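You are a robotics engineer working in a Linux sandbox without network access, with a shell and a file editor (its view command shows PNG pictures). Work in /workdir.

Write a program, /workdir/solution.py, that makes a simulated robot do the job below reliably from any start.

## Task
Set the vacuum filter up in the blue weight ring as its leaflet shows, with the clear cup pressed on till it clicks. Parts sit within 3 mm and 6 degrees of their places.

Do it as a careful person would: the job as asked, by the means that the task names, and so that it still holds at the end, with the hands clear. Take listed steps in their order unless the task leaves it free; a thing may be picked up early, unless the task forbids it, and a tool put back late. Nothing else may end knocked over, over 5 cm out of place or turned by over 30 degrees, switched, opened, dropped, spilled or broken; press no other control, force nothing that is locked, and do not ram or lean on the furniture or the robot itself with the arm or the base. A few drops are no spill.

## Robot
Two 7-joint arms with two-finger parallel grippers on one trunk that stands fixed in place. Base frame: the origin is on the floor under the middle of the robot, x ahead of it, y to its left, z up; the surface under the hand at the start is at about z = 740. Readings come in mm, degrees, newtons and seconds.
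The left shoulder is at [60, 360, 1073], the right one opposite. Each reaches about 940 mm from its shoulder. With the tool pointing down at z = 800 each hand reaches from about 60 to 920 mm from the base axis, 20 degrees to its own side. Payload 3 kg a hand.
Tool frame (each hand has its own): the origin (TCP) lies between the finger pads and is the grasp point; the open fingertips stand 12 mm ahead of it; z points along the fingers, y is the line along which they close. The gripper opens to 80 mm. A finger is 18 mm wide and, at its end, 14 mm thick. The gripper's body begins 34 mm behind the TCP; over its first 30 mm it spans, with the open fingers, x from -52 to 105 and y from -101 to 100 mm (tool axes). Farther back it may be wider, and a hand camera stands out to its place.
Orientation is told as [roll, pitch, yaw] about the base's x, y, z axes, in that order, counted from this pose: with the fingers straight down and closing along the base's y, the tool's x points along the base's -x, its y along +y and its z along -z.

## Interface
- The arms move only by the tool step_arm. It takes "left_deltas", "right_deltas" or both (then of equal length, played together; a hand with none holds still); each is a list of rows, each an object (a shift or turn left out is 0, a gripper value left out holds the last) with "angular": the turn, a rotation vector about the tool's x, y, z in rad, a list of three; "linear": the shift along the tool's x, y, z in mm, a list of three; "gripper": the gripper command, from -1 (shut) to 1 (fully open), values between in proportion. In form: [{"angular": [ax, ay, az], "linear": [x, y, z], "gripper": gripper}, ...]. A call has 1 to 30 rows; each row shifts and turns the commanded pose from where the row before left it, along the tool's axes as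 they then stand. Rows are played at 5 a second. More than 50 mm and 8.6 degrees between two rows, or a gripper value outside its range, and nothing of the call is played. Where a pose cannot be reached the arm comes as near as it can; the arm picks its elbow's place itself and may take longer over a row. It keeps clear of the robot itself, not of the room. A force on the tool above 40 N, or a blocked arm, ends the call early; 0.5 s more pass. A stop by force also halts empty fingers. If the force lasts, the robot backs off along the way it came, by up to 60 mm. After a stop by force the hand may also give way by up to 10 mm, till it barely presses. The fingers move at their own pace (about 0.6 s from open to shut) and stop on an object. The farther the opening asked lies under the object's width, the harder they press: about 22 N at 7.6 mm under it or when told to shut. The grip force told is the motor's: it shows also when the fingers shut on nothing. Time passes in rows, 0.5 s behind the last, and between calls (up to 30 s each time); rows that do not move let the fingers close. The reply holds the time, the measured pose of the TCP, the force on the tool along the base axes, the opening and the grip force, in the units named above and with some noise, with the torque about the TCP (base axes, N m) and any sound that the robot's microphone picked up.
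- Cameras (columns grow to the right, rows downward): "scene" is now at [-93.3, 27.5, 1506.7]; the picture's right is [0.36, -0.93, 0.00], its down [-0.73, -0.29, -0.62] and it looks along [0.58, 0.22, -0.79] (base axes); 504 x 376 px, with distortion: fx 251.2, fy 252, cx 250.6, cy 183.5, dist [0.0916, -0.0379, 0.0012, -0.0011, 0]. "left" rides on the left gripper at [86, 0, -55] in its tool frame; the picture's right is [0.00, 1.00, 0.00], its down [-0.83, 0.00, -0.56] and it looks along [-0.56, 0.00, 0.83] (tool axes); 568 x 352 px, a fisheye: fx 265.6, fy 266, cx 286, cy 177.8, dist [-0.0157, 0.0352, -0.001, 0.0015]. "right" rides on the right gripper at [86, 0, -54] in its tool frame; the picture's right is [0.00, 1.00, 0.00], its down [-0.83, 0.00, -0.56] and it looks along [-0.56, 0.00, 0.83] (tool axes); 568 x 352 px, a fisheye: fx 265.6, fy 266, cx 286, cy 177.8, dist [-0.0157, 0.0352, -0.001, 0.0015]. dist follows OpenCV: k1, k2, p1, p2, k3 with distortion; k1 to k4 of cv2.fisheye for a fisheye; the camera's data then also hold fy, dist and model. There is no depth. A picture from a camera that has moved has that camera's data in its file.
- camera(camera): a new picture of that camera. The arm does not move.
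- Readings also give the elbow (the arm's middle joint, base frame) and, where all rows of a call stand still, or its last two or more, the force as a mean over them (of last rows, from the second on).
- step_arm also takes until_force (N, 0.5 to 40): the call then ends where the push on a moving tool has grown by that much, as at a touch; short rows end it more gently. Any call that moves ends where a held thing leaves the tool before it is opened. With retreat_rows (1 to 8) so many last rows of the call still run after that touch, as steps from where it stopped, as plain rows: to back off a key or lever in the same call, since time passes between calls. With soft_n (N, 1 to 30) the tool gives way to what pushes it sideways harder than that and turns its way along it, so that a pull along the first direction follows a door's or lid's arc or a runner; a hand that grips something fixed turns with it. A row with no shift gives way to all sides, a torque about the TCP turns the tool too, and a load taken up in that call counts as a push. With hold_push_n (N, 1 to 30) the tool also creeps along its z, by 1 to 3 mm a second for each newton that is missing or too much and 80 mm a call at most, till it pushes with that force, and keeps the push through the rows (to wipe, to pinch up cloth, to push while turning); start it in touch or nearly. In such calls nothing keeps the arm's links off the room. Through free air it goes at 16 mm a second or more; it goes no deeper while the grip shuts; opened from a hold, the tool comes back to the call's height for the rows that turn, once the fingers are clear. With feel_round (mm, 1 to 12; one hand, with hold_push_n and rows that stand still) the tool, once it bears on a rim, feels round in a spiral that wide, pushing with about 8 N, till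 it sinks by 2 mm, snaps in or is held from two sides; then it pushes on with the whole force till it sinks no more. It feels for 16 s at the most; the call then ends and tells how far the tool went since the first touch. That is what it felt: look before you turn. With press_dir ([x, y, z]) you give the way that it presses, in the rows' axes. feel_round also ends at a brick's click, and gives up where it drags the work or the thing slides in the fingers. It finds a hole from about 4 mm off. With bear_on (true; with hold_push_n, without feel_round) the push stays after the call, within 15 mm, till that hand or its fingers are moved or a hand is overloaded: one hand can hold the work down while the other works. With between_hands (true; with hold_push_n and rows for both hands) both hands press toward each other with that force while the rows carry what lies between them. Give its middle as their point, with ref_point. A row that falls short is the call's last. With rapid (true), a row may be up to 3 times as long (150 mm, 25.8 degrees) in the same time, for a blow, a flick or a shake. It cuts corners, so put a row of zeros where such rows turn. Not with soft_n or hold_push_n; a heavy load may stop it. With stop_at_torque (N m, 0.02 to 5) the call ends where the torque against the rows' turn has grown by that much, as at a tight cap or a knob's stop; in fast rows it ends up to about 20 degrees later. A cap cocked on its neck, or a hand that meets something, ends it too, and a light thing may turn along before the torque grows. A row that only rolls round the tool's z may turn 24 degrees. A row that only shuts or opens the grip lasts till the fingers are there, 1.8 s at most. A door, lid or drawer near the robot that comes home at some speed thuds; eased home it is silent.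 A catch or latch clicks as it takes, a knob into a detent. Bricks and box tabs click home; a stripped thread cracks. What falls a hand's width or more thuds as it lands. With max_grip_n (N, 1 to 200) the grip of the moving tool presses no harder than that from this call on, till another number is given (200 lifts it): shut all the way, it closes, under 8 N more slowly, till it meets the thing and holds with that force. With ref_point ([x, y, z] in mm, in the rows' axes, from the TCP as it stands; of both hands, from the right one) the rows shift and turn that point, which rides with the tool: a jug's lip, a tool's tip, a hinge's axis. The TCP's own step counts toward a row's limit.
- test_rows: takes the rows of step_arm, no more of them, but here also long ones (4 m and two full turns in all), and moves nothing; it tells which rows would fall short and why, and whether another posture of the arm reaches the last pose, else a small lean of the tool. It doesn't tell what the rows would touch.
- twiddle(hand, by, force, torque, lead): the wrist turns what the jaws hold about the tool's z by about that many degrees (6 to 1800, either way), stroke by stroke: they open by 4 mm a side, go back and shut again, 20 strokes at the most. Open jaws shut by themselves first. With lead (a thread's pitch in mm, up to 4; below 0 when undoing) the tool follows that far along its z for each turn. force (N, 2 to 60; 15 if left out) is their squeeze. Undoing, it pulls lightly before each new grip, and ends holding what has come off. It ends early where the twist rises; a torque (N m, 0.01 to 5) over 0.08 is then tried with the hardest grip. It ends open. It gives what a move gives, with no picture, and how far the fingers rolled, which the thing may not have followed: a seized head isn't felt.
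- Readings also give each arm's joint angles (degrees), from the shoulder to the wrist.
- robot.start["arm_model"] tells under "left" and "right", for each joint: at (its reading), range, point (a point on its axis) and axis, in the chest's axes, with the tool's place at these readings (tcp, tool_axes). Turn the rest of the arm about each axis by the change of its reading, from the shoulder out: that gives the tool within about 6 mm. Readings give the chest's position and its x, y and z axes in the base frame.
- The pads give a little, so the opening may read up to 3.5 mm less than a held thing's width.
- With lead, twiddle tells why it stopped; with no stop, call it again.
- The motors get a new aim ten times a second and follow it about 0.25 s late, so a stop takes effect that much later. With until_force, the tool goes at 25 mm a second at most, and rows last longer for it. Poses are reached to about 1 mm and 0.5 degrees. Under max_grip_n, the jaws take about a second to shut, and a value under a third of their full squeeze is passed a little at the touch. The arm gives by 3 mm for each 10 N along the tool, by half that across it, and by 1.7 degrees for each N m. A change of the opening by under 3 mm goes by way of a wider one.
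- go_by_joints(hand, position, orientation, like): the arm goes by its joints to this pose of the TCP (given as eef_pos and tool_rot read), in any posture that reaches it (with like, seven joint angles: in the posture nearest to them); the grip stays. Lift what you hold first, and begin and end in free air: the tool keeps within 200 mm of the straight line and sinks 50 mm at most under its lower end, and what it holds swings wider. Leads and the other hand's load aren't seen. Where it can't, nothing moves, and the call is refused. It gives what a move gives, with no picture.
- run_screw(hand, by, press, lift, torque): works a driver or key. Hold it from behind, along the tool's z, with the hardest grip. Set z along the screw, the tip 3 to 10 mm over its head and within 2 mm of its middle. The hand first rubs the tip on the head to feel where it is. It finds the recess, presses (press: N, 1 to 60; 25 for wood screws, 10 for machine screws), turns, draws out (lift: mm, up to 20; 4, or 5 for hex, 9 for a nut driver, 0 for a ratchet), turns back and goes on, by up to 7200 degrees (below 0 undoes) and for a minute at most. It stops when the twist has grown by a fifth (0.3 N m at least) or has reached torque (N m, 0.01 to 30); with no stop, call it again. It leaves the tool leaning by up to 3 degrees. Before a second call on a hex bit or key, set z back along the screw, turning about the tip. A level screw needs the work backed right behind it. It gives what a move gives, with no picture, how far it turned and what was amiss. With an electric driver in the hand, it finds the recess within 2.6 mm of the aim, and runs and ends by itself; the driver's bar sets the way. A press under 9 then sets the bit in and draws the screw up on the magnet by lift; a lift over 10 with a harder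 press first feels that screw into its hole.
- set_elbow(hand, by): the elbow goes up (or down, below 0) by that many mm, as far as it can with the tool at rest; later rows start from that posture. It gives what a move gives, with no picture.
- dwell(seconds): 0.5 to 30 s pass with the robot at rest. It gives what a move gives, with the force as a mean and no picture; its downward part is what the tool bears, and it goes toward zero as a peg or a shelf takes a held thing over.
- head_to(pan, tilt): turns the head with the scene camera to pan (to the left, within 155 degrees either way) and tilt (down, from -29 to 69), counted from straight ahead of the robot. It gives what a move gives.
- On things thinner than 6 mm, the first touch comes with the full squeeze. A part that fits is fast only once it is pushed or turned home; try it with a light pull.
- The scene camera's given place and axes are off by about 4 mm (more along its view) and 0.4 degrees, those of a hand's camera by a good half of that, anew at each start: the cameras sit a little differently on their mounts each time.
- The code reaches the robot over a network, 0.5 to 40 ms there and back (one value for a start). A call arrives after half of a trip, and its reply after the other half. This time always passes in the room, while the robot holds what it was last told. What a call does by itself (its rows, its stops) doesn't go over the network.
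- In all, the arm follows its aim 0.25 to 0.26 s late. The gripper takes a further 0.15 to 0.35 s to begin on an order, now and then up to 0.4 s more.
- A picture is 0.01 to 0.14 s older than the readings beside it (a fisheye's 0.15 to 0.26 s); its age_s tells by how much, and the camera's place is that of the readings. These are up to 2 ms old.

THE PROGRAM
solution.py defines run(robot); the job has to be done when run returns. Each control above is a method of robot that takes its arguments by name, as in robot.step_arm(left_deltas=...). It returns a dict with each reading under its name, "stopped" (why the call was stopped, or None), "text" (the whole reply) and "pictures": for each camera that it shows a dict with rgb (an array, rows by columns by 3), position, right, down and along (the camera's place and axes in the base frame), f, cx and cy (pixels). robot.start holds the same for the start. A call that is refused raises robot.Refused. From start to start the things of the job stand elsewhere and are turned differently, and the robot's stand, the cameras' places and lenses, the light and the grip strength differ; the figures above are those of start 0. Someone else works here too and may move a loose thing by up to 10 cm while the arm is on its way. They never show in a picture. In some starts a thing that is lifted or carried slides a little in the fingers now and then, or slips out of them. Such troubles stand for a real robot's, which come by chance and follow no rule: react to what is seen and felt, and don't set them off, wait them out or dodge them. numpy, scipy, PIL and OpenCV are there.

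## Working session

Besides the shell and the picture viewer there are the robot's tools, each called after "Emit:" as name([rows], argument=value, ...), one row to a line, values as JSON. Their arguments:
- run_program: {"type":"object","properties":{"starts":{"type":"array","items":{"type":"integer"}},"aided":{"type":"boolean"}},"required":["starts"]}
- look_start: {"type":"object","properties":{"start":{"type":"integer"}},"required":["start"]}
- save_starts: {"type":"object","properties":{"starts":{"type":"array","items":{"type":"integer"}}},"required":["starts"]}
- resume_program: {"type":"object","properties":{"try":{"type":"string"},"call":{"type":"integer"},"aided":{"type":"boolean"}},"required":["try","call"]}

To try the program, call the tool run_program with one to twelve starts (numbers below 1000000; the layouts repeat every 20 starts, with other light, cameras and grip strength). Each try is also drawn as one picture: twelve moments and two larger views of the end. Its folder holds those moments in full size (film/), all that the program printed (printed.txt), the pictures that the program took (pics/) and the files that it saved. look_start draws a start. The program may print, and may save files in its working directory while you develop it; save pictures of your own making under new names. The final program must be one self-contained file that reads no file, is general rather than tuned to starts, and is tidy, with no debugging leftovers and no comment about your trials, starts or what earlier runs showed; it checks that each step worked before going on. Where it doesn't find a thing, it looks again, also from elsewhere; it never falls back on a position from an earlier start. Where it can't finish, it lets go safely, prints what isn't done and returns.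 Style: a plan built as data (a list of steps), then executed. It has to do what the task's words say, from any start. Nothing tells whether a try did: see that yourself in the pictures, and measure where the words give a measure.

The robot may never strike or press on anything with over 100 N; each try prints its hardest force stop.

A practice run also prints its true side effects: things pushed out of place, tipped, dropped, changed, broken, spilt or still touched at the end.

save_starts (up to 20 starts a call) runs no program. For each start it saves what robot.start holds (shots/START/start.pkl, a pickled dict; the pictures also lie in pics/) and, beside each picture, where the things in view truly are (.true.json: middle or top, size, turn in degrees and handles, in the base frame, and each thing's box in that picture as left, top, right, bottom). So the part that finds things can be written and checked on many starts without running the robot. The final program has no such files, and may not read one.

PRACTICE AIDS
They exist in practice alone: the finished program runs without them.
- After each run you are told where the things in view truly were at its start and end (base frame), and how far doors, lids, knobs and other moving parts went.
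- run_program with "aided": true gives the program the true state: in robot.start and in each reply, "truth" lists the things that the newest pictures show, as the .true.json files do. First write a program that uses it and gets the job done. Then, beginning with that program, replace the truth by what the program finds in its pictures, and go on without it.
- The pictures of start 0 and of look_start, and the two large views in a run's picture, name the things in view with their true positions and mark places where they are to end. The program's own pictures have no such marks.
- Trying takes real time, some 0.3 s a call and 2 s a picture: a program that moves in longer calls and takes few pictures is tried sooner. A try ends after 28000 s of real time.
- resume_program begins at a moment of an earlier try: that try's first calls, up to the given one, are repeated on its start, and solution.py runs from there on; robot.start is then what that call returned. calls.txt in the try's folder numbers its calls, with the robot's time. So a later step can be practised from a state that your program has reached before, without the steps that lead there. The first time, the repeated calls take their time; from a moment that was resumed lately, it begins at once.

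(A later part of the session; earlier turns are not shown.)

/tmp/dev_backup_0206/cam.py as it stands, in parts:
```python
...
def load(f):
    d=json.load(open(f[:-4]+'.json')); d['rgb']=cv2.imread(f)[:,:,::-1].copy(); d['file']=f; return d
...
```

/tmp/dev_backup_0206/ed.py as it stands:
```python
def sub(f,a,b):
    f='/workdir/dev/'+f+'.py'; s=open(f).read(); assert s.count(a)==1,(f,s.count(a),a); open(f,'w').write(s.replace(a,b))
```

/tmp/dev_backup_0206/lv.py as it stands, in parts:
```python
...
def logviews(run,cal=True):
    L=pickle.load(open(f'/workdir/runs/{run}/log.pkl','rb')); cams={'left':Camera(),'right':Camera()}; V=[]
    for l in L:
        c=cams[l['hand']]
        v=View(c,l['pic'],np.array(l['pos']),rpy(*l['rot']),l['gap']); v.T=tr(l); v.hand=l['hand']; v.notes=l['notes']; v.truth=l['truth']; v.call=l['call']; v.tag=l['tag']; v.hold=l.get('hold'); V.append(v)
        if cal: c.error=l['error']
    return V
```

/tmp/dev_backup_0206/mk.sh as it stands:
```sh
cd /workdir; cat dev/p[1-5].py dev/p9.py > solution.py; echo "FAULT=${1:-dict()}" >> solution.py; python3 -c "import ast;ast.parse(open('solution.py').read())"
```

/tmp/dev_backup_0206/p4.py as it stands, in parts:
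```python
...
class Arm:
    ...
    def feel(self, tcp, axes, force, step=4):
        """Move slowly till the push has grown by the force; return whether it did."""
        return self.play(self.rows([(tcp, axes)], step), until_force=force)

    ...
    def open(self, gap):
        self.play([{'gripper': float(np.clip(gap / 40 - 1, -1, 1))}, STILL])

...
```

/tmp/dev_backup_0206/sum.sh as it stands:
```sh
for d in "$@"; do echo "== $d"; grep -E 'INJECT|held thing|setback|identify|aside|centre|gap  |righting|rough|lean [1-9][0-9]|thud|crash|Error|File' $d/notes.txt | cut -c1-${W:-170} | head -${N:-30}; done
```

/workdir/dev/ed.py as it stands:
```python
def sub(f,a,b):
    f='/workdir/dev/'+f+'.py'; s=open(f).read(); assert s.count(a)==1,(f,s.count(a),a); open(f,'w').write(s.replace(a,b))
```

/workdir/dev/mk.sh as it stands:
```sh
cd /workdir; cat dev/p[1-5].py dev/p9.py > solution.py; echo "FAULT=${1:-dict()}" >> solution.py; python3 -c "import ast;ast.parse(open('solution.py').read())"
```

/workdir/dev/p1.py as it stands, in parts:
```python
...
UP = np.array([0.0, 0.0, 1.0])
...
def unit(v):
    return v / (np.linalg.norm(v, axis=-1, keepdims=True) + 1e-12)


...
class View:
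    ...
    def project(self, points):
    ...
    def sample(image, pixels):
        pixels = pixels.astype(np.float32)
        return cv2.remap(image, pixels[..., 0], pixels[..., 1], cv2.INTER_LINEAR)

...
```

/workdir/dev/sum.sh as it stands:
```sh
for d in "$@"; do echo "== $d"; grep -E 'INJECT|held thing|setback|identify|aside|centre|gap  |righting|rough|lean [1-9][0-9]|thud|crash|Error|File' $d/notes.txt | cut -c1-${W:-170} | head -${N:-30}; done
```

```bash
cd /workdir; N=14 sh dev/sum.sh runs/030_*; grep -h 'cup.*clicks' runs/030_*/notes.txt | cut -c1-150; grep -h 'heard' runs/030_*/notes.txt | cut -c1-110 | grep -v snap
```

```text
== runs/030_start100
  94 v17  grasp    bung        direct_holds left cost 4.6 [ 0. 10. 10.] lean 10 35.5
== runs/030_start101
  96 v17  grasp    bung        direct_holds left cost 6.5 [  0. -10.  70.] lean 10 35.5
== runs/030_start103
  92 v17  grasp    bung        direct_holds right cost 16.8 [ 0. 10. 30.] lean 10 35.5
== runs/030_start106
  96 v17  grasp    bung        direct_holds right cost 22.6 [  0.  20. 130.] lean 20 35.5
 124 v21  grasp    funnel base direct_holds right cost 5.2 [ 0. 10. 50.] lean 10 58.5
== runs/030_start111
  90 v17  grasp    bung        direct_holds left cost 39.4 [  -0.   30. -110.] lean 30 35.5
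 250 v37  grasp    lid         direct_holds left cost 10.0 [ -0.  20. -10.] lean 20 15
== runs/030_start113
  96 v17  grasp    bung        direct_holds right cost 8.1 [  0. -20.  80.] lean 20 35.5
 254 v37  grasp    lid         direct_holds right cost 10.0 [ 0. 20. 10.] lean 20 15
== runs/030_start114
  96 v17  grasp    bung        direct_holds left cost 10.7 [ -0. -10. -10.] lean 10 35.5
 134 v21  grasp    funnel base direct_holds right cost 4.5 [ 0. 10. 20.] lean 10 58.5
 202 v29  grasp    filter disc direct_holds right cost 43.5 [ -0.  20. -10.] lean 20 43
== runs/030_start116
== runs/030_start117
  91 v17  grasp    bung        direct_holds left cost 8.5 [ -0.  20. -50.] lean 20 35.5
   [call 245 t 360] [] stopped in row 7 (right hand): the held thing left the tool; the comma [375.1, 502.7, 1082.7] [367.2, -55.5, 936.1]
 245 v35  setback              the right hand has lost what it held
 286 v43  identify cup         sup 0.75/965 foot [371.9 -59.6 740. ] tilt 0.0 err [-0.1  0.4  0.2] ttilt 0 at [372. -58.] share 0.85
== runs/030_start118
 265 v36  down     cup         off [ 0.9 -0.2  0.4] True clicks 1 force [-0.4, 0.5, 0.2]
 246 v36  down     cup         off [-0.  -0.5  0.3] True clicks 1 force [-0.3, -0.6, -0.3]
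 255 v38  down     cup         off [ 1.2 -0.3  0.5] True clicks 1 force [0.2, 0.5, 1.1]
 240 v38  down     cup         off [0.6 0.7 0.8] True clicks 1 force [-0.3, 0.3, -1.0]
 245 v36  down     cup         off [ 0.9 -0.6 -0.3] True clicks 1 force [-0.3, -0.2, 1.0]
 249 v36  down     cup         off [ 0.5 -0.3  0.2] True clicks 1 force [0.5, 0.5, 1.0]
 256 v36  down     cup         off [0.6 0.3 0.7] True clicks 1 force [-0.6, 0.4, 1.0]
 255 v36  down     cup         off [ 1.3 -0.2 -0.2] False clicks 1 force [-1.6, 0.4, 9.6]
 311 v46  down     cup         off [ 0.2 -0.   0.1] True clicks 1 force [0.3, 0.2, -0.9]
 224 v36  down     cup         off [ 0.2 -0.2  0.5] True clicks 1 force [-0.6, 1.0, -0.6]
```

```bash
cd /workdir; cut -c1-190 runs/030_start117/notes.txt
```

```text
  42 v9   cal      weight ring sup 0.91/767 foot [432.3  88.6 740. ] tilt 0.0 err [-0.7 -0.4 -0.4] ttilt 0 [-2.7 -0.7 -2.3 -0.  -0.1 -0. ]
  58 v13  cal      weight ring sup 0.94/774 foot [432.5  88.4 740. ] tilt 0.0 err [-0.5 -0.6 -0.4] ttilt 0 [-0.  -0.2 -1.3 -0.2  0.1  0.1]
  59 v13  grasp    flask       direct_holds left cost 3.5 [ -0.   0. -30.] lean 0 29.5
  64 v14  look     flask       sup 0.61/316 foot [577.4  53.8 740. ] tilt 0.0 err [-0.4 -0.4  0.1] ttilt 0
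  67 v15  look     flask       sup 0.66/383 foot [577.6  53.8 740. ] tilt 0.0 err [-0.2 -0.4  0.1] ttilt 0
  80 v16  slid     flask       sup 0.55/335 foot [432.3  86.1 787.6] tilt 0.1 err [ 0.6 -0.  -0.3] ttilt 0 holderr [ 0.6 -0.  -0.6] by [0.  0.  0.3]
  80 v16  free     flask       sup 0.69/337 foot [431.6  85.8 788.2] tilt 0.4 err [-0.  -0.1  0.3] ttilt 0 by [-0.7 -0.3  0.5] 
  80 v16  target   weight ring sup 0.88/229 foot [432.5  88.4 740. ] tilt 0.0 err [-0.5 -0.6 -0.4] ttilt 0
  86 v16  down     flask       off [0.3 0.1 0. ] True clicks 0 force [0.7, -0.1, -1.0]
  90 v17  placed   flask       sup 0.76/153 foot [433.8  87.7 748.2] tilt 1.3 err [1.  0.  0.3] ttilt 0 true [431.8  88.2 800. ] off [ 0.3 -0.2  0.2]
  91 v17  grasp    bung        direct_holds left cost 8.5 [ -0.  20. -50.] lean 20 35.5
  96 v18  look     bung        sup 0.96/115 foot [599.9 171.9 740. ] tilt 0.0 err [-0.1 -0.1  0.5] ttilt 0
  99 v19  look     bung        sup 0.91/125 foot [600.1 171.6 740. ] tilt 0.0 err [ 0.1 -0.4  0.5] ttilt 0
 113 v20  slid     bung        sup 0.96/69 foot [433.4  87.9 874.1] tilt 0.2 err [ 0.4 -0.1 -0.4] ttilt 0 holderr [ 0.4 -0.1 -0.4] by [0. 0. 0.]
 113 v20  free     bung        sup 0.97/70 foot [433.7  87.5 873.8] tilt 0.6 err [ 0.6 -0.4 -0.7] ttilt 0 by [ 0.3 -0.4 -0.3] 
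 113 v20  target   flask       sup 0.77/87 foot [432.3  88.2 748. ] tilt 0.0 err [ 0.5 -0.   0.1] ttilt 0
 122 v20  down     bung        off [0.4 0.6 0. ] True clicks 0 force [-0.3, 0.3, 0.5]
 126 v21  placed   bung        sup 0.97/122 foot [432.1  87.9 837.9] tilt 1.5 err [-0.1  0.   0.4] ttilt 0 true [432.  88. 849.] off [-0.5 -0.2 -0.1]
 130 v21  grasp    funnel base direct_holds right cost 4.0 [ -0.   0. -50.] lean 0 58.5
 135 v22  look     funnel base sup 0.86/334 foot [ 526.7 -232.   746. ] tilt 0.0 err [-0.3 -0.  -0.2] ttilt 0
 138 v23  look     funnel base sup 0.80/373 foot [ 527.2 -232.2  746. ] tilt 0.0 err [ 0.2 -0.2 -0.2] ttilt 0
 152 v24  slid     funnel base sup 0.70/264 foot [432.3  89.  881.5] tilt 0.0 err [-0.7  0.   0.3] ttilt 0 holderr [-0.7  0.  -0. ] by [0.  0.  0.3]
 152 v24  free     funnel base sup 0.81/263 foot [432.9  89.6 881.1] tilt 0.2 err [-0.1  0.5 -0.1] ttilt 0 by [ 0.6  0.5 -0.4] 
 152 v24  target   bung        sup 0.99/113 foot [431.5  88.6 838. ] tilt 0.0 err [-0.5  0.6  0.5] ttilt 0
 157 v24  down     funnel base off [0.2 0.1 0.3] True clicks 0 force [0.8, -0.4, -0.3]
 161 v25  placed   funnel base sup 0.88/352 foot [432.4  88.6 830.6] tilt 0.2 err [ 0.3 -0.3 -0.6] ttilt 0 true [432.  89. 861.] off [ 0.9  0.1 -0.4]
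 165 v25  grasp    sieve       direct_holds left cost 4.2 [ -0.   0. -80.] lean 0 43
 170 v26  look     sieve       sup 0.99/144 foot [ 454. -204.  790.] tilt 0.0 err [-0.  -0.  -0.2] ttilt 0
 173 v27  look     sieve       sup 0.98/146 foot [ 453.9 -204.6  790. ] tilt 0.0 err [-0.1 -0.6 -0.2] ttilt 0
 185 v28  slid     sieve       sup 0.99/76 foot [434.4  86.3 921.2] tilt 0.3 err [ 0.4 -0.7  0. ] ttilt 1 holderr [ 0.4 -0.7 -0.4] by [0.  0.  0.5]
 185 v28  free     sieve       sup 1.00/76 foot [434.2  86.1 921.1] tilt 0.6 err [ 0.3 -0.9 -0.1] ttilt 1 by [-0.1 -0.2 -0.1] 
 185 v28  target   funnel base sup 0.69/315 foot [432.2  88.4 831. ] tilt 0.0 err [ 0.2 -0.6 -0.2] ttilt 0
 190 v28  down     sieve       off [-0.4  0.6  0.7] True clicks 0 force [-0.1, 0.0, 0.2]
 194 v29  placed   sieve       sup 0.91/147 foot [432.2  88.1 884.2] tilt 4.9 err [ 0.3 -1.   0.1] ttilt 0 true [432.  89. 886.] off [ 0.1 -0.4  0.2]
 195 v29  grasp    filter disc direct_holds left cost 3.7 [ -0.   0. -60.] lean 0 43
 199 v30  look     filter disc sup 0.83/139 foot [ 384.1 -177.1  790. ] tilt 0.0 err [ 0.1 -0.1 -0. ] ttilt 0
 203 v31  look     filter disc sup 0.92/142 foot [ 384.1 -177.6  790. ] tilt 0.0 err [ 0.1 -0.6 -0. ] ttilt 0
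 214 v32  slid     filter disc sup 0.98/79 foot [432.3  88.2 917.8] tilt 0.2 err [ 0.3  0.2 -0.2] ttilt 0 holderr [ 0.3  0.2 -0.3] by [0.  0.  0.1]
 214 v32  free     filter disc sup 0.99/78 foot [432.1  88.2 918. ] tilt 0.1 err [ 0.1  0.2 -0. ] ttilt 0 by [-0.2  0.   0.1] 
 214 v32  target   funnel base sup 0.76/206 foot [432.3  88.4 831. ] tilt 0.0 err [ 0.3  0.4 -0.2] ttilt 0
 218 v32  down     filter disc off [ 0.8 -0.2  0.6] True clicks 0 force [-0.1, 0.5, -0.1]
 222 v33  placed   filter disc sup 0.82/113 foot [432.5  88.7 887.9] tilt 4.1 err [-0.7  0.8 -0.1] ttilt 0 true [433.  88. 891.] off [ 0.   0.5 -0.1]
 226 v33  grasp    cup         direct_holds right cost 3.5 [ 0.  0. 40.] lean 0 48.5
 231 v34  look     cup         sup 0.86/327 foot [368.3 -55.9 740. ] tilt 0.0 err [-0.7  0.1  0.2] ttilt 0
 234 v35  look     cup         sup 0.85/412 foot [368.7 -55.7 740. ] tilt 0.0 err [-0.3  0.3  0.2] ttilt 0
   [call 245 t 360] [] stopped in row 7 (right hand): the held thing left the tool; the comma [375.1, 502.7, 1082.7] [367.2, -55.5, 936.1]
 245 v35  setback              the right hand has lost what it held
 258 v37  ring     weight ring sup 0.88/290 foot [432.6  88.4 740. ] tilt 0.0 err [-0.4 -0.6 -0.4] ttilt 0
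 258 v37  placed   filter disc sup 0.78/263 foot [432.3  88.7 888. ] tilt 2.2 err [-0.7  0.6 -0. ] ttilt 0 true [433.  88. 891.] off [-0.1  0.2 -0. ]
 286 v43  identify cup         sup 0.75/965 foot [371.9 -59.6 740. ] tilt 0.0 err [-0.1  0.4  0.2] ttilt 0 at [372. -58.] share 0.85
 287 v43  grasp    cup         direct_holds right cost 3.6 [ 0.  0. 70.] lean 0 48.5
 291 v44  look     cup         sup 0.91/327 foot [371.5 -59.7 740. ] tilt 0.0 err [-0.5  0.3  0.2] ttilt 0
 294 v45  look     cup         sup 0.88/416 foot [371.3 -59.6 740. ] tilt 0.0 err [-0.7  0.4  0.2] ttilt 0
 306 v46  slid     cup         sup 0.63/218 foot [431.3  91.5 916.3] tilt 0.1 err [0.4 0.5 0.5] ttilt 0 holderr [0.4 0.5 0.4] by [0.  0.  0.1]
 306 v46  free     cup         sup 0.66/219 foot [431.3  91.8 915.9] tilt 0.3 err [0.2 1.  0.1] ttilt 0 by [-0.1  0.3 -0.4] 
 306 v46  target   funnel base sup 0.69/224 foot [431.8  88.2 831. ] tilt 0.0 err [-0.2  0.2 -0.2] ttilt 0
   [call 311 t 490] ['heard: snap'] stopped in row 8 (right hand): the force on the tool changed by as muc [376.6, 502.5, 1082.0] [432.5, 88.4, 933.8]
 311 v46  down     cup         off [ 0.2 -0.   0.1] True clicks 1 force [0.3, 0.2, -0.9]
 315 v47  placed   cup         sup 0.81/333 foot [432.1  87.8 881.9] tilt 0.5 err [0.2 0.1 0.1] ttilt 0 true [432.  88. 916.] off [ 0.4 -0.1 -0.1]
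 316 v47  grasp    lid         direct_holds right cost 3.5 [ 0.  0. 60.] lean 0 15
 321 v48  look     lid         sup 0.98/213 foot [307.3  30.5 740. ] tilt 0.0 err [0.3 0.5 0.6] ttilt 0
 324 v49  look     lid         sup 0.84/200 foot [307.6  30.8 740. ] tilt 0.0 err [0.6 0.8 0.6] ttilt 0
 336 v50  slid     lid         sup 0.84/100 foot [431.7  88.7 971.2] tilt 0.1 err [ 0.7  0.7 -1.2] ttilt 0 holderr [0.7 0.7 0.7] by [ 0.   0.  -1.9]
 336 v50  free     lid         sup 0.98/90 foot [431.2  88.7 972.8] tilt 1.8 err [-0.   0.4  0.4] ttilt 0 by [-0.5  0.   1.6] 
 336 v50  target   cup         sup 0.77/255 foot [432.5  88.4 882. ] tilt 0.0 err [0.5 0.4 0.2] ttilt 0
 341 v50  down     lid         off [-0.3 -0.  -1.8] True clicks 0 force [-0.2, 1.6, 1.0]
 345 v51  placed   lid         sup 0.99/217 foot [431.8  87.6 943.7] tilt 1.0 err [-0.3 -0.6  1.3] ttilt 0 true [432.  88. 956.] off [-0.8 -1.   0.7]
```

```bash
cd /workdir; ls shots/3 shots/3/pics; ls runs/030_start100 runs/030_start100/pics | head -30; cat dev/lv.py | head -40; python3 - <<'EOF'
import json
t=json.load(open('/workdir/shots/3/pics/000_scene.true.json')) if __import__('os').path.exists('/workdir/shots/3/pics/000_scene.true.json') else None
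print(type(t)); 
th=t['things'] if isinstance(t,dict) else t
for q in th:
    if 'leaflet' in q['name']: print(q)
EOF
```

```text
shots/3:
pics
start.pkl

shots/3/pics:
000_left.json
000_left.png
000_left.true.json
000_right.json
000_right.png
000_right.true.json
000_scene.json
000_scene.png
000_scene.true.json
runs/030_start100:
calls.txt
film
film.png
log.pkl
notes.txt
pics
printed.txt
solution.py

runs/030_start100/pics:
000_left.json
000_left.png
000_right.json
000_right.png
000_scene.json
000_scene.png
011_left.json
011_left.png
015_left.json
015_left.png
018_left.json
018_left.png
027_right.json
027_right.png
031_right.json
031_right.png
034_right.json
034_right.png
039_right.json
import sys,pickle; sys.path.insert(0,'/workdir/dev')
from vt import *
def logviews(run,cal=True):
    L=pickle.load(open(f'/workdir/runs/{run}/log.pkl','rb')); cams={'left':Camera(),'right':Camera()}; V=[]
    for l in L:
        c=cams[l['hand']]
        v=View(c,l['pic'],np.array(l['pos']),rpy(*l['rot']),l['gap']); v.T=tr(l); v.hand=l['hand']; v.notes=l['notes']; v.truth=l['truth']; v.call=l['call']; v.tag=l['tag']; v.hold=l.get('hold'); V.append(v)
        if cal: c.error=l['error']
    return V
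<class 'dict'>
```

```bash
cd /workdir; python3 - <<'EOF'
import pickle,glob,numpy as np,cv2,sys
sys.path.insert(0,'dev')
from lv import *
tiles=[]
for run in sorted(glob.glob('runs/030_*')):
    V=logviews(run.split('/')[1])
    lf=None
    for v in V:
        for q in v.truth:
            if q['name']=='vacuum filter leaflet': lf=q
    if lf is None: print(run,'none'); continue
    c=np.array(lf['centre']); a=np.radians(lf['yaw']+90)
    fw=np.array([np.cos(a),np.sin(a),0]); lt=np.array([-np.sin(a),np.cos(a),0])
    up=unit(UP+0.3*fw)
    us,vs=np.meshgrid(np.linspace(150,-150,300),np.linspace(150,-150,300))
    P=c+us[...,None]*lt+vs[...,None]*up
    best=max(V[:12],key=lambda v:(v.sample(v.clear,v.project(P)).mean()>.75)*1000+v.sample(v.clear,v.project(P)).mean()*600-np.linalg.norm(v.eye-c))
    tiles.append(best.sample(best.rgb,best.project(P)).clip(0,255).astype(np.uint8))
while len(tiles)%5: tiles.append(tiles[0]*0)
im=np.vstack([np.hstack(tiles[i:i+5]) for i in range(0,len(tiles),5)])
cv2.imwrite('out/leaflets.png',im[...,::-1])
EOF
```

```text
(no output)
```

View /workdir/out/leaflets.png

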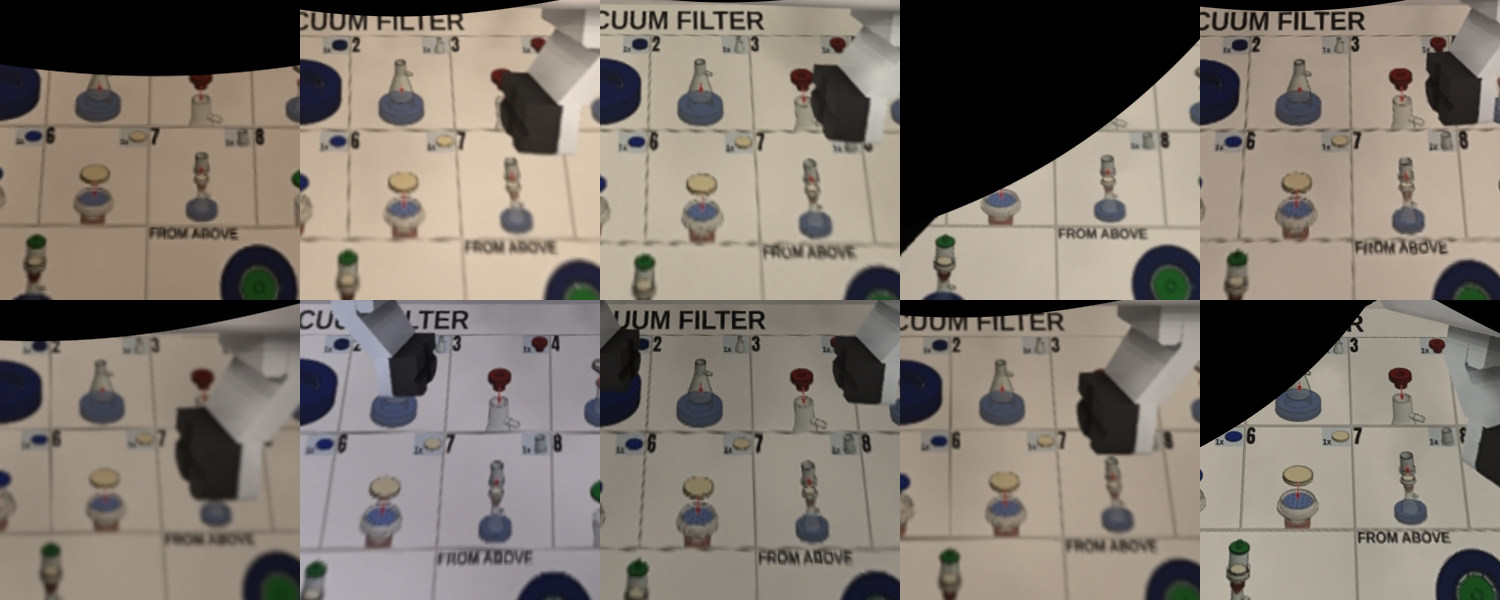

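```bash
cd /workdir; ls out pics | head -80; python3 - <<'EOF'
import json
t=json.load(open('/workdir/shots/3/pics/000_scene.true.json'))
print(t.keys())
for q in t['things'][:9]: print(q)
EOF
```

```text
out:
a.png
a2.png
b.png
c.png
d.png
d0.npy
e.png
leaflets.png
m0.png
m1.png
m2.png
m3.png
m4.png

pics:
dict_keys(['time_s', 'things'])
{'name': 'flask weight ring', 'centre': [542.0, -41.0, 753.0], 'size': [120.0, 120.0, 26.0], 'yaw': -71.0, 'tilt': 0, 'foot_top_z': [740.0, 766.0], 'box': [256, 150, 283, 174]}
{'name': 'side-arm flask', 'centre': [427.0, 104.0, 792.0], 'size': [71.0, 66.0, 104.0], 'yaw': 29.0, 'tilt': 0, 'foot_top_z': [740.0, 844.0], 'box': [229, 164, 244, 188]}
{'name': 'rubber bung', 'centre': [421.0, -87.0, 751.0], 'size': [36.0, 36.0, 23.0], 'yaw': -22.0, 'tilt': 0, 'foot_top_z': [740.0, 763.0], 'box': [275, 179, 284, 187]}
{'name': 'funnel base', 'centre': [592.0, -214.0, 776.0], 'size': [59.0, 59.0, 60.0], 'yaw': -98.0, 'tilt': 0, 'foot_top_z': [746.0, 806.0], 'box': [301, 144, 315, 154]}
{'name': 'sieve plate', 'centre': [515.0, -203.0, 792.0], 'size': [44.0, 44.0, 4.0], 'yaw': -98.0, 'tilt': 0, 'foot_top_z': [790.0, 794.0], 'box': [301, 159, 311, 167]}
{'name': 'filter disc', 'centre': [441.0, -193.0, 793.0], 'size': [44.0, 44.0, 6.0], 'yaw': -98.0, 'tilt': 0, 'foot_top_z': [790.0, 796.0], 'box': [300, 172, 311, 180]}
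{'name': 'funnel lid', 'centre': [320.0, 135.0, 753.0], 'size': [54.0, 54.0, 27.0], 'yaw': -162.0, 'tilt': 0, 'foot_top_z': [740.0, 767.0], 'box': [219, 195, 232, 208]}
{'name': 'funnel cup', 'centre': [318.0, -93.0, 774.0], 'size': [60.0, 60.0, 68.0], 'yaw': 64.0, 'tilt': 0, 'foot_top_z': [740.0, 808.0], 'box': [274, 193, 289, 213]}
{'name': 'tails jar', 'centre': [420.0, -325.0, 761.0], 'size': [48.0, 48.0, 42.0], 'yaw': -90.0, 'tilt': 0, 'foot_top_z': [740.0, 782.0], 'box': [328, 179, 343, 194]}
```

```bash
cd /workdir; python3 - <<'EOF'
import pickle,glob,numpy as np,cv2,sys
sys.path.insert(0,'dev')
from lv import *
tiles=[]
cand=[]
for run in sorted(glob.glob('runs/030_*')):
    V=logviews(run.split('/')[1])
    lf=None
    for v in V:
        for q in v.truth:
            if q['name']=='vacuum filter leaflet': lf=q
    c=np.array(lf['centre']); a=np.radians(lf['yaw']+90)
    fw=np.array([np.cos(a),np.sin(a),0]); lt=np.array([-np.sin(a),np.cos(a),0])
    up=unit(UP+0.3*fw)
    us,vs=np.meshgrid(np.linspace(230,-230,690),np.linspace(-30,-170,210))
    P=c+us[...,None]*lt+vs[...,None]*up
    for v in V:
        px=v.project(P); cl=v.sample(v.clear,px).mean()
        if cl>.93: cand.append((np.linalg.norm(v.eye-P.mean((0,1))),run,v.sample(v.rgb,px).clip(0,255).astype(np.uint8)))
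cand.sort(key=lambda c:c[0]); seen={}
for d,r,im in cand: seen.setdefault(r,im)
t=list(seen.values())[:6]
im=np.vstack([np.hstack(t[i:i+2]) for i in range(0,6,2)])
cv2.imwrite('out/leaflets2.png',im[...,::-1])
EOF
```

```text
(no output)
```

View /workdir/out/leaflets2.png

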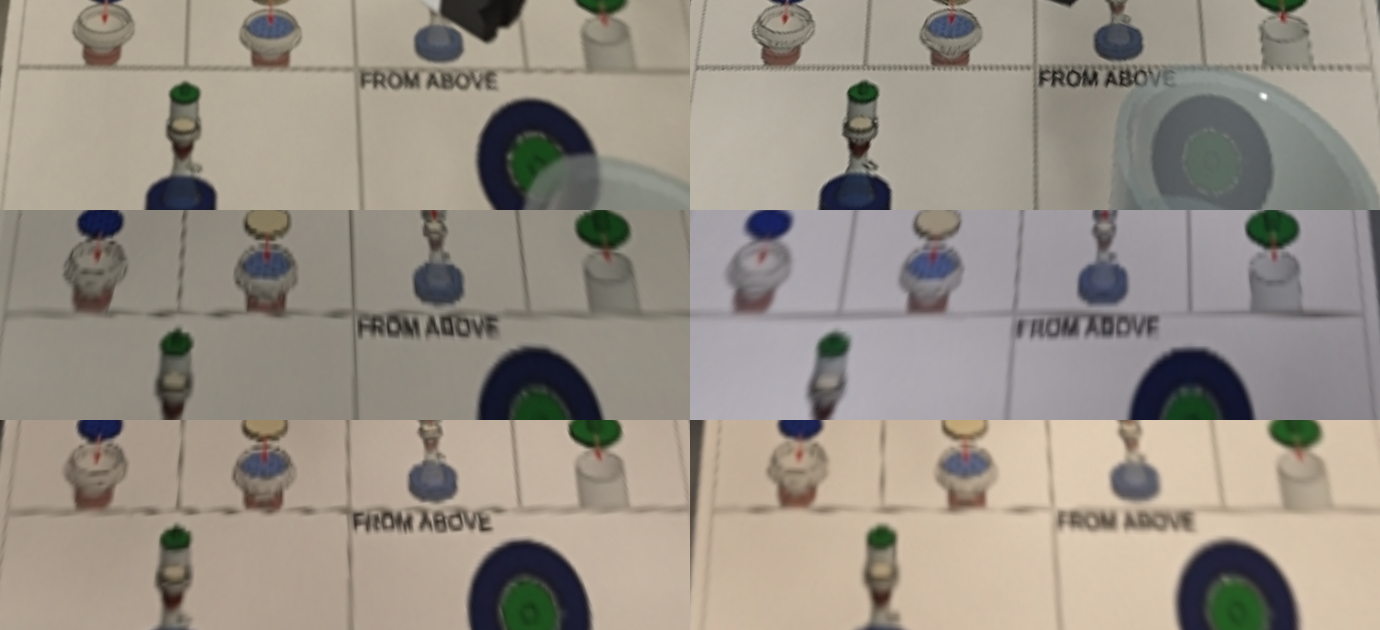

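```bash
cd /workdir/dev; python3 - <<'EOF'
from ed import sub
sub('p5',"""    touched = touched or arm.feel(tcp - 6 * UP, axes, step.push, 3)
    if touched and step.clicks and not bench.link.clicks:
        arm.feel(arm.tcp - 8 * UP, axes, 15, 2)
""","""    touched = touched or arm.feel(tcp - 6 * UP, axes, step.push, 3)
    if step.clicks and not bench.link.clicks:
        touched |= arm.feel(arm.tcp - 8 * UP, axes, 15, 2)
""")
EOF
cd ..; sh dev/mk.sh "dict(drop={'sieve':.5,'filter disc':.7},where=(0,1),seed=3)"
```

```text
(no output)
```

Emit:
run_program(starts=[102,104,105,107,108,109], aided=true)

```text
start 102: the program ran to its end; ended at 643 s after 409 calls; force stops 0; side effects: none; picture: runs/031_start102/film.png
truly, at the start (base frame, mm): flask weight ring middle [513.0, 44.0, 753.0], turned 161.0 degrees; side-arm flask middle [653.0, 115.0, 792.0], turned 119.0 degrees; rubber bung middle [446.0, 236.0, 751.0], turned 96.0 degrees; funnel base middle [620.0, -134.0, 776.0], turned -89.0 degrees; sieve plate middle [542.0, -135.0, 792.0], turned -89.0 degrees; filter disc middle [467.0, -136.0, 793.0], turned -89.0 degrees; funnel lid middle [388.0, -143.0, 753.0], turned 91.0 degrees; funnel cup middle [339.0, 29.0, 774.0], turned 29.0 degrees; shipping label middle [565.0, -400.0, 815.0], turned -90.0 degrees; label feeder middle [591.0, -400.0, 777.0], turned -90.0 degrees; tails jar middle [470.0, -275.0, 761.0], turned -90.0 degrees; funnel stand middle [542.0, -135.0, 765.0], turned -89.0 degrees; slotted rotor middle [624.0, 330.0, 782.0], turned -90.0 degrees; pump vane middle [572.0, 330.0, 771.0], turned -90.0 degrees; main jar middle [440.0, -355.0, 761.0], turned -90.0 degrees; pump vane middle [525.0, 330.0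, 771.0], turned -90.0 degrees
truly, at the end (base frame, mm): flask weight ring middle [513.0, 44.0, 753.0], turned 161.0 degrees; side-arm flask middle [513.0, 47.0, 800.0], turned 109.0 degrees; rubber bung middle [514.0, 45.0, 849.0], turned 67.0 degrees; funnel base middle [514.0, 45.0, 861.0], turned -80.0 degrees; filter disc middle [514.0, 45.0, 891.0], turned 63.0 degrees; funnel lid middle [514.0, 45.0, 956.0], turned 71.0 degrees; funnel cup middle [514.0, 45.0, 916.0], turned 39.0 degrees; exhaust cap middle [380.0, 460.0, 755.0], turned -90.0 degrees; inlet strainer middle [380.0, 540.0, 752.0], turned -90.0 degrees; heads jar middle [440.0, -435.0, 761.0], turned -90.0 degrees; brass thumb nut middle [445.0, 505.0, 748.0], turned -90.0 degrees; shipping label middle [565.0, -400.0, 815.0], turned -90.0 degrees; drive coupling middle [445.0, 440.0, 750.0], turned -90.0 degrees; brass thumb nut middle [445.0, 565.0, 748.0], turned -90.0 degrees; brown carton left bottom flap middle [378.0, -595.0, 748.0], turned to 0.0 degrees (shut 90.0, open 0.0); cold pack middle [355.0, -390.0, 751.0], turned -90.0 degrees
truly, parts that move: brown carton left bottom flap turns from 90 (shut) to 0 (open) degrees: 0 at the start, 0 to 0 on the way, 0 at the end; brown carton left wall turns from 90 (shut) to 0 (open) degrees: 2 at the start, 2 to 2 on the way, 2 at the end; brown carton front bottom flap turns from 90 (shut) to 0 (open) degrees: 0 at the start, 0 to 0 on the way, 0 at the end
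Setback: the bung is no longer where it was
Setback: the left hand has lost what it held
The vacuum filter is set up.

start 104: the program ran to its end; ended at 1324 s after 745 calls; force stops 0; side effects: none; picture: runs/031_start104/film.png
truly, at the start (base frame, mm): flask weight ring middle [316.0, 46.0, 753.0], turned -24.0 degrees; side-arm flask middle [486.0, 38.0, 792.0], turned 51.0 degrees; rubber bung middle [286.0, -118.0, 751.0], turned -86.0 degrees; funnel base middle [585.0, -111.0, 776.0], turned -84.0 degrees; sieve plate middle [508.0, -119.0, 792.0], turned -84.0 degrees; filter disc middle [433.0, -127.0, 793.0], turned -84.0 degrees; funnel lid middle [360.0, 211.0, 753.0], turned 94.0 degrees; funnel cup middle [619.0, 93.0, 774.0], turned 44.0 degrees; shipping label middle [515.0, -400.0, 815.0], turned -90.0 degrees; funnel stand middle [508.0, -119.0, 765.0], turned -84.0 degrees; tails jar middle [420.0, -275.0, 761.0], turned -90.0 degrees; label feeder middle [541.0, -400.0, 777.0], turned -90.0 degrees; main jar middle [390.0, -355.0, 761.0], turned -90.0 degrees; pump vane middle [522.0, 330.0, 771.0], turned -90.0 degrees; slotted rotor middle [574.0, 330.0, 782.0], turned -90.0 degrees; pump vane middle [475.0, 330.0, 771.0], turned -90.0 degrees
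truly, at the end (base frame, mm): flask weight ring middle [316.0, 46.0, 753.0], turned -24.0 degrees; side-arm flask middle [317.0, 48.0, 800.0], turned 61.0 degrees; rubber bung middle [316.0, 45.0, 849.0], turned -66.0 degrees; funnel base middle [316.0, 45.0, 861.0], turned -77.0 degrees; sieve plate middle [317.0, 46.0, 886.0], turned -104.0 degrees; filter disc middle [428.0, -79.0, 743.0], turned 169.0 degrees; funnel lid middle [360.0, 211.0, 753.0], turned 94.0 degrees; funnel cup middle [619.0, 93.0, 774.0], turned 44.0 degrees; shipping label middle [515.0, -400.0, 815.0], turned -90.0 degrees; heads jar middle [390.0, -435.0, 761.0], turned -90.0 degrees; exhaust cap middle [330.0, 460.0, 755.0], turned -90.0 degrees; brass thumb nut middle [395.0, 505.0, 748.0], turned -90.0 degrees; inlet strainer middle [330.0, 540.0, 752.0], turned -90.0 degrees; drive coupling middle [395.0, 440.0, 750.0], turned -90.0 degrees; brass thumb nut middle [395.0, 565.0, 748.0], turned -90.0 degrees; brown carton left wall middle [415.0, -595.0, 748.0], turned to 2.0 degrees (shut 90.0, open 0.0)
truly, parts that move: brown carton left wall turns from 90 (shut) to 0 (open) degrees: 2 at the start, 2 to 2 on the way, 2 at the end; brown carton left bottom flap turns from 90 (shut) to 0 (open) degrees: 0 at the start, 0 to 0 on the way, 0 at the end; brown carton front bottom flap turns from 90 (shut) to 0 (open) degrees: 0 at the start, 0 to 0 on the way, 0 at the end; brown carton left top flap turns from 90 (shut) to 0 (open) degrees: 0 at the start, 0 to 0 on the way, 0 at the end
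Setback: the right hand has lost what it held
Setback: the right hand has lost what it held
Setback: the filter disc is not to be found
Setback: the filter disc is not to be found
Setback: the filter disc is not to be found
Not in place: filter disc, cup, lid

start 105: the program ran to its end; ended at 968 s after 598 calls; force stops 0; side effects: none; picture: runs/031_start105/film.png
truly, at the start (base frame, mm): flask weight ring middle [434.0, -120.0, 753.0], turned 11.0 degrees; side-arm flask middle [576.0, -68.0, 792.0], turned 144.0 degrees; rubber bung middle [287.0, -148.0, 751.0], turned 5.0 degrees; funnel base middle [592.0, -287.0, 776.0], turned -99.0 degrees; sieve plate middle [515.0, -275.0, 792.0], turned -99.0 degrees; filter disc middle [441.0, -263.0, 793.0], turned -99.0 degrees; funnel lid middle [311.0, 207.0, 753.0], turned -125.0 degrees; funnel cup middle [393.0, 68.0, 774.0], turned -92.0 degrees; funnel stand middle [515.0, -275.0, 765.0], turned -99.0 degrees; shipping label middle [515.0, -500.0, 815.0], turned -90.0 degrees; slotted rotor middle [574.0, 230.0, 782.0], turned -90.0 degrees; tails jar middle [420.0, -375.0, 761.0], turned -90.0 degrees; pump vane middle [522.0, 230.0, 771.0], turned -90.0 degrees; pump vane middle [475.0, 230.0, 771.0], turned -90.0 degrees; label feeder middle [541.0, -500.0, 777.0], turned -90.0 degrees; vacuum filter leaflet middle [758.0, -46.0, 873.0], turned -89.0 degrees
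truly, at the end (base frame, mm): flask weight ring middle [434.0, -120.0, 753.0], turned 11.0 degrees; side-arm flask middle [432.0, -119.0, 800.0], turned 144.0 degrees; rubber bung middle [434.0, -120.0, 849.0], turned -2.0 degrees; funnel base middle [435.0, -120.0, 861.0], turned -79.0 degrees; sieve plate middle [434.0, -120.0, 886.0], turned 103.0 degrees; filter disc middle [435.0, -120.0, 891.0], turned -117.0 degrees; funnel lid middle [434.0, -120.0, 956.0], turned -145.0 degrees; funnel cup middle [435.0, -120.0, 916.0], turned -102.0 degrees; shipping label middle [515.0, -500.0, 815.0], turned -90.0 degrees; heads jar middle [390.0, -535.0, 761.0], turned -90.0 degrees; main jar middle [390.0, -455.0, 761.0], turned -90.0 degrees; brass thumb nut middle [395.0, 465.0, 748.0], turned -90.0 degrees; inlet strainer middle [330.0, 440.0, 752.0], turned -90.0 degrees; cold pack middle [305.0, -490.0, 751.0], turned -90.0 degrees; brass thumb nut middle [395.0, 405.0, 748.0], turned -90.0 degrees; stator cover middle [370.0, 580.0, 750.0], turned -90.0 degrees
truly, parts that move: brown carton left wall turns from 90 (shut) to 0 (open) degrees: 2 at the start, 2 to 2 on the way, 2 at the end; brown carton left bottom flap turns from 90 (shut) to 0 (open) degrees: 0 at the start, 0 to 0 on the way, 0 at the end
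Setback: the right hand has lost what it held
Setback: the fingers did not get hold of the sieve
Setback: the fingers did not get hold of the sieve
Setback: the right hand has lost what it held
Setback: the lid is no longer where it was
The vacuum filter is set up.

start 107: the program ran to its end; ended at 562 s after 371 calls; force stops 0; side effects: none; picture: runs/031_start107/film.png
truly, at the start (base frame, mm): flask weight ring middle [609.0, 42.0, 753.0], turned -10.0 degrees; side-arm flask middle [744.0, 168.0, 792.0], turned 81.0 degrees; rubber bung middle [483.0, 148.0, 751.0], turned 13.0 degrees; funnel base middle [635.0, -128.0, 776.0], turned -92.0 degrees; sieve plate middle [557.0, -126.0, 792.0], turned -92.0 degrees; filter disc middle [482.0, -123.0, 793.0], turned -92.0 degrees; funnel lid middle [539.0, 278.0, 753.0], turned 12.0 degrees; funnel cup middle [594.0, 174.0, 774.0], turned -34.0 degrees; funnel stand middle [557.0, -126.0, 765.0], turned -92.0 degrees; exhaust poppet middle [576.0, 380.0, 757.0], turned -90.0 degrees; pump vane middle [625.0, 380.0, 771.0], turned -90.0 degrees; tails jar middle [570.0, -225.0, 761.0], turned -90.0 degrees; pump vane middle [672.0, 380.0, 771.0], turned -90.0 degrees; rotor stand middle [650.0, 380.0, 753.0], turned -90.0 degrees; main jar middle [540.0, -305.0, 761.0], turned -90.0 degrees; slotted rotor middle [724.0, 380.0, 782.0], turned -90.0 degrees
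truly, at the end (base frame, mm): flask weight ring middle [609.0, 42.0, 753.0], turned -10.0 degrees; side-arm flask middle [610.0, 45.0, 800.0], turned 71.0 degrees; rubber bung middle [609.0, 42.0, 849.0], turned 2.0 degrees; funnel base middle [609.0, 42.0, 861.0], turned -102.0 degrees; filter disc middle [609.0, 42.0, 891.0], turned -96.0 degrees; funnel lid middle [609.0, 42.0, 956.0], turned -38.0 degrees; funnel cup middle [609.0, 42.0, 916.0], turned -23.0 degrees; exhaust cap middle [480.0, 510.0, 755.0], turned -90.0 degrees; brown carton left bottom flap middle [478.0, -545.0, 748.0], turned to 0.0 degrees (shut 90.0, open 0.0); inlet strainer middle [480.0, 590.0, 752.0], turned -90.0 degrees; brown carton front bottom flap middle [474.0, -575.0, 742.0], turned to 0.0 degrees (shut 90.0, open 0.0); drive coupling middle [545.0, 490.0, 750.0], turned -90.0 degrees; brass thumb nut middle [545.0, 555.0, 748.0], turned -90.0 degrees; cold pack middle [455.0, -340.0, 751.0], turned -90.0 degrees; heads jar middle [540.0, -385.0, 761.0], turned -90.0 degrees; brown carton left wall middle [565.0, -545.0, 748.0], turned to 2.0 degrees (shut 90.0, open 0.0)
truly, parts that move: brown carton left bottom flap turns from 90 (shut) to 0 (open) degrees: 0 at the start, 0 to 0 on the way, 0 at the end; brown carton front bottom flap turns from 90 (shut) to 0 (open) degrees: 0 at the start, 0 to 0 on the way, 0 at the end; brown carton left wall turns from 90 (shut) to 0 (open) degrees: 2 at the start, 2 to 2 on the way, 2 at the end
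Setback: the left hand has lost what it held
The vacuum filter is set up.

start 108: the program ran to its end; ended at 1219 s after 659 calls; force stops 0; side effects: none; picture: runs/031_start108/film.png
truly, at the start (base frame, mm): flask weight ring middle [489.0, -50.0, 753.0], turned 165.0 degrees; side-arm flask middle [662.0, 4.0, 792.0], turned -168.0 degrees; rubber bung middle [731.0, -183.0, 751.0], turned -4.0 degrees; funnel base middle [661.0, -252.0, 776.0], turned -103.0 degrees; sieve plate middle [585.0, -234.0, 792.0], turned -103.0 degrees; filter disc middle [512.0, -216.0, 793.0], turned -103.0 degrees; funnel lid middle [512.0, 112.0, 753.0], turned -44.0 degrees; funnel cup middle [613.0, 139.0, 774.0], turned 76.0 degrees; tails jar middle [570.0, -325.0, 761.0], turned -90.0 degrees; funnel stand middle [585.0, -234.0, 765.0], turned -103.0 degrees; main jar middle [540.0, -405.0, 761.0], turned -90.0 degrees; shipping label middle [665.0, -450.0, 815.0], turned -90.0 degrees; cold pack middle [455.0, -440.0, 751.0], turned -90.0 degrees; pump vane middle [625.0, 280.0, 771.0], turned -90.0 degrees; exhaust poppet middle [576.0, 280.0, 757.0], turned -90.0 degrees; pump vane middle [672.0, 280.0, 771.0], turned -90.0 degrees
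truly, at the end (base frame, mm): flask weight ring middle [489.0, -50.0, 753.0], turned 165.0 degrees; side-arm flask middle [487.0, -50.0, 800.0], turned -175.0 degrees; rubber bung middle [490.0, -50.0, 849.0], turned 7.0 degrees; funnel base middle [490.0, -49.0, 861.0], turned -103.0 degrees; sieve plate middle [490.0, -49.0, 886.0], turned -35.0 degrees; filter disc middle [512.0, -215.0, 793.0], turned -103.0 degrees; funnel lid middle [512.0, 112.0, 753.0], turned -44.0 degrees; funnel cup middle [613.0, 139.0, 774.0], turned 76.0 degrees; cold pack middle [455.0, -440.0, 751.0], turned -90.0 degrees; inlet strainer middle [480.0, 490.0, 752.0], turned -90.0 degrees; exhaust cap middle [480.0, 410.0, 755.0], turned -90.0 degrees; heads jar middle [540.0, -485.0, 761.0], turned -90.0 degrees; main jar middle [540.0, -405.0, 761.0], turned -90.0 degrees; brass thumb nut middle [545.0, 515.0, 748.0], turned -90.0 degrees; brass thumb nut middle [545.0, 455.0, 748.0], turned -90.0 degrees; brown carton left bottom flap middle [478.0, -645.0, 748.0], turned to 0.0 degrees (shut 90.0, open 0.0)
truly, parts that move: brown carton left bottom flap turns from 90 (shut) to 0 (open) degrees: 0 at the start, 0 to 0 on the way, 0 at the end; brown carton front bottom flap turns from 90 (shut) to 0 (open) degrees: 0 at the start, 0 to 0 on the way, 0 at the end; brown carton left wall turns from 90 (shut) to 0 (open) degrees: 2 at the start, 2 to 2 on the way, 2 at the end
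Setback: the left hand has lost what it held
Setback: the sieve is not to be found
Setback: the sieve is not to be found
Setback: the sieve is not to be found
Not in place: funnel base, sieve, filter disc, cup, lid

start 109: the program ran to its end; ended at 510 s after 340 calls; force stops 0; side effects: none; picture: runs/031_start109/film.png
truly, at the start (base frame, mm): flask weight ring middle [570.0, 90.0, 753.0], turned -101.0 degrees; side-arm flask middle [731.0, 105.0, 792.0], turned -130.0 degrees; rubber bung middle [384.0, 270.0, 751.0], turned 166.0 degrees; funnel base middle [591.0, -61.0, 776.0], turned -61.0 degrees; sieve plate middle [523.0, -99.0, 792.0], turned -61.0 degrees; filter disc middle [457.0, -135.0, 793.0], turned -61.0 degrees; funnel lid middle [474.0, 259.0, 753.0], turned 150.0 degrees; funnel cup middle [441.0, 146.0, 774.0], turned -54.0 degrees; pump vane middle [575.0, 380.0, 771.0], turned -90.0 degrees; exhaust poppet middle [526.0, 380.0, 757.0], turned -90.0 degrees; pump vane middle [622.0, 380.0, 771.0], turned -90.0 degrees; rotor stand middle [600.0, 380.0, 753.0], turned -90.0 degrees; slotted rotor middle [674.0, 380.0, 782.0], turned -90.0 degrees; drive coupling middle [495.0, 490.0, 750.0], turned -90.0 degrees; exhaust cap middle [430.0, 510.0, 755.0], turned -90.0 degrees; funnel stand middle [523.0, -99.0, 765.0], turned -61.0 degrees
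truly, at the end (base frame, mm): flask weight ring middle [570.0, 90.0, 753.0], turned -101.0 degrees; side-arm flask middle [568.0, 87.0, 800.0], turned -125.0 degrees; rubber bung middle [570.0, 89.0, 849.0], turned 167.0 degrees; funnel base middle [570.0, 89.0, 861.0], turned -71.0 degrees; filter disc middle [570.0, 89.0, 891.0], turned -43.0 degrees; funnel lid middle [570.0, 90.0, 956.0], turned 123.0 degrees; funnel cup middle [570.0, 89.0, 916.0], turned -54.0 degrees; exhaust cap middle [430.0, 510.0, 755.0], turned -90.0 degrees; brown carton left bottom flap middle [428.0, -545.0, 748.0], turned to 0.0 degrees (shut 90.0, open 0.0); inlet strainer middle [430.0, 590.0, 752.0], turned -90.0 degrees; drive coupling middle [495.0, 490.0, 750.0], turned -90.0 degrees; brown carton front bottom flap middle [424.0, -575.0, 742.0], turned to 0.0 degrees (shut 90.0, open 0.0); brass thumb nut middle [495.0, 555.0, 748.0], turned -90.0 degrees; heads jar middle [490.0, -385.0, 761.0], turned -90.0 degrees; brown carton left wall middle [515.0, -545.0, 748.0], turned to 2.0 degrees (shut 90.0, open 0.0); brass thumb nut middle [495.0, 615.0, 748.0], turned -90.0 degrees
truly, parts that move: brown carton left bottom flap turns from 90 (shut) to 0 (open) degrees: 0 at the start, 0 to 0 on the way, 0 at the end; brown carton front bottom flap turns from 90 (shut) to 0 (open) degrees: 0 at the start, 0 to 0 on the way, 0 at the end; brown carton left wall turns from 90 (shut) to 0 (open) degrees: 2 at the start, 2 to 2 on the way, 2 at the end
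Setback: the left hand has lost what it held
The vacuum filter is set up.
```

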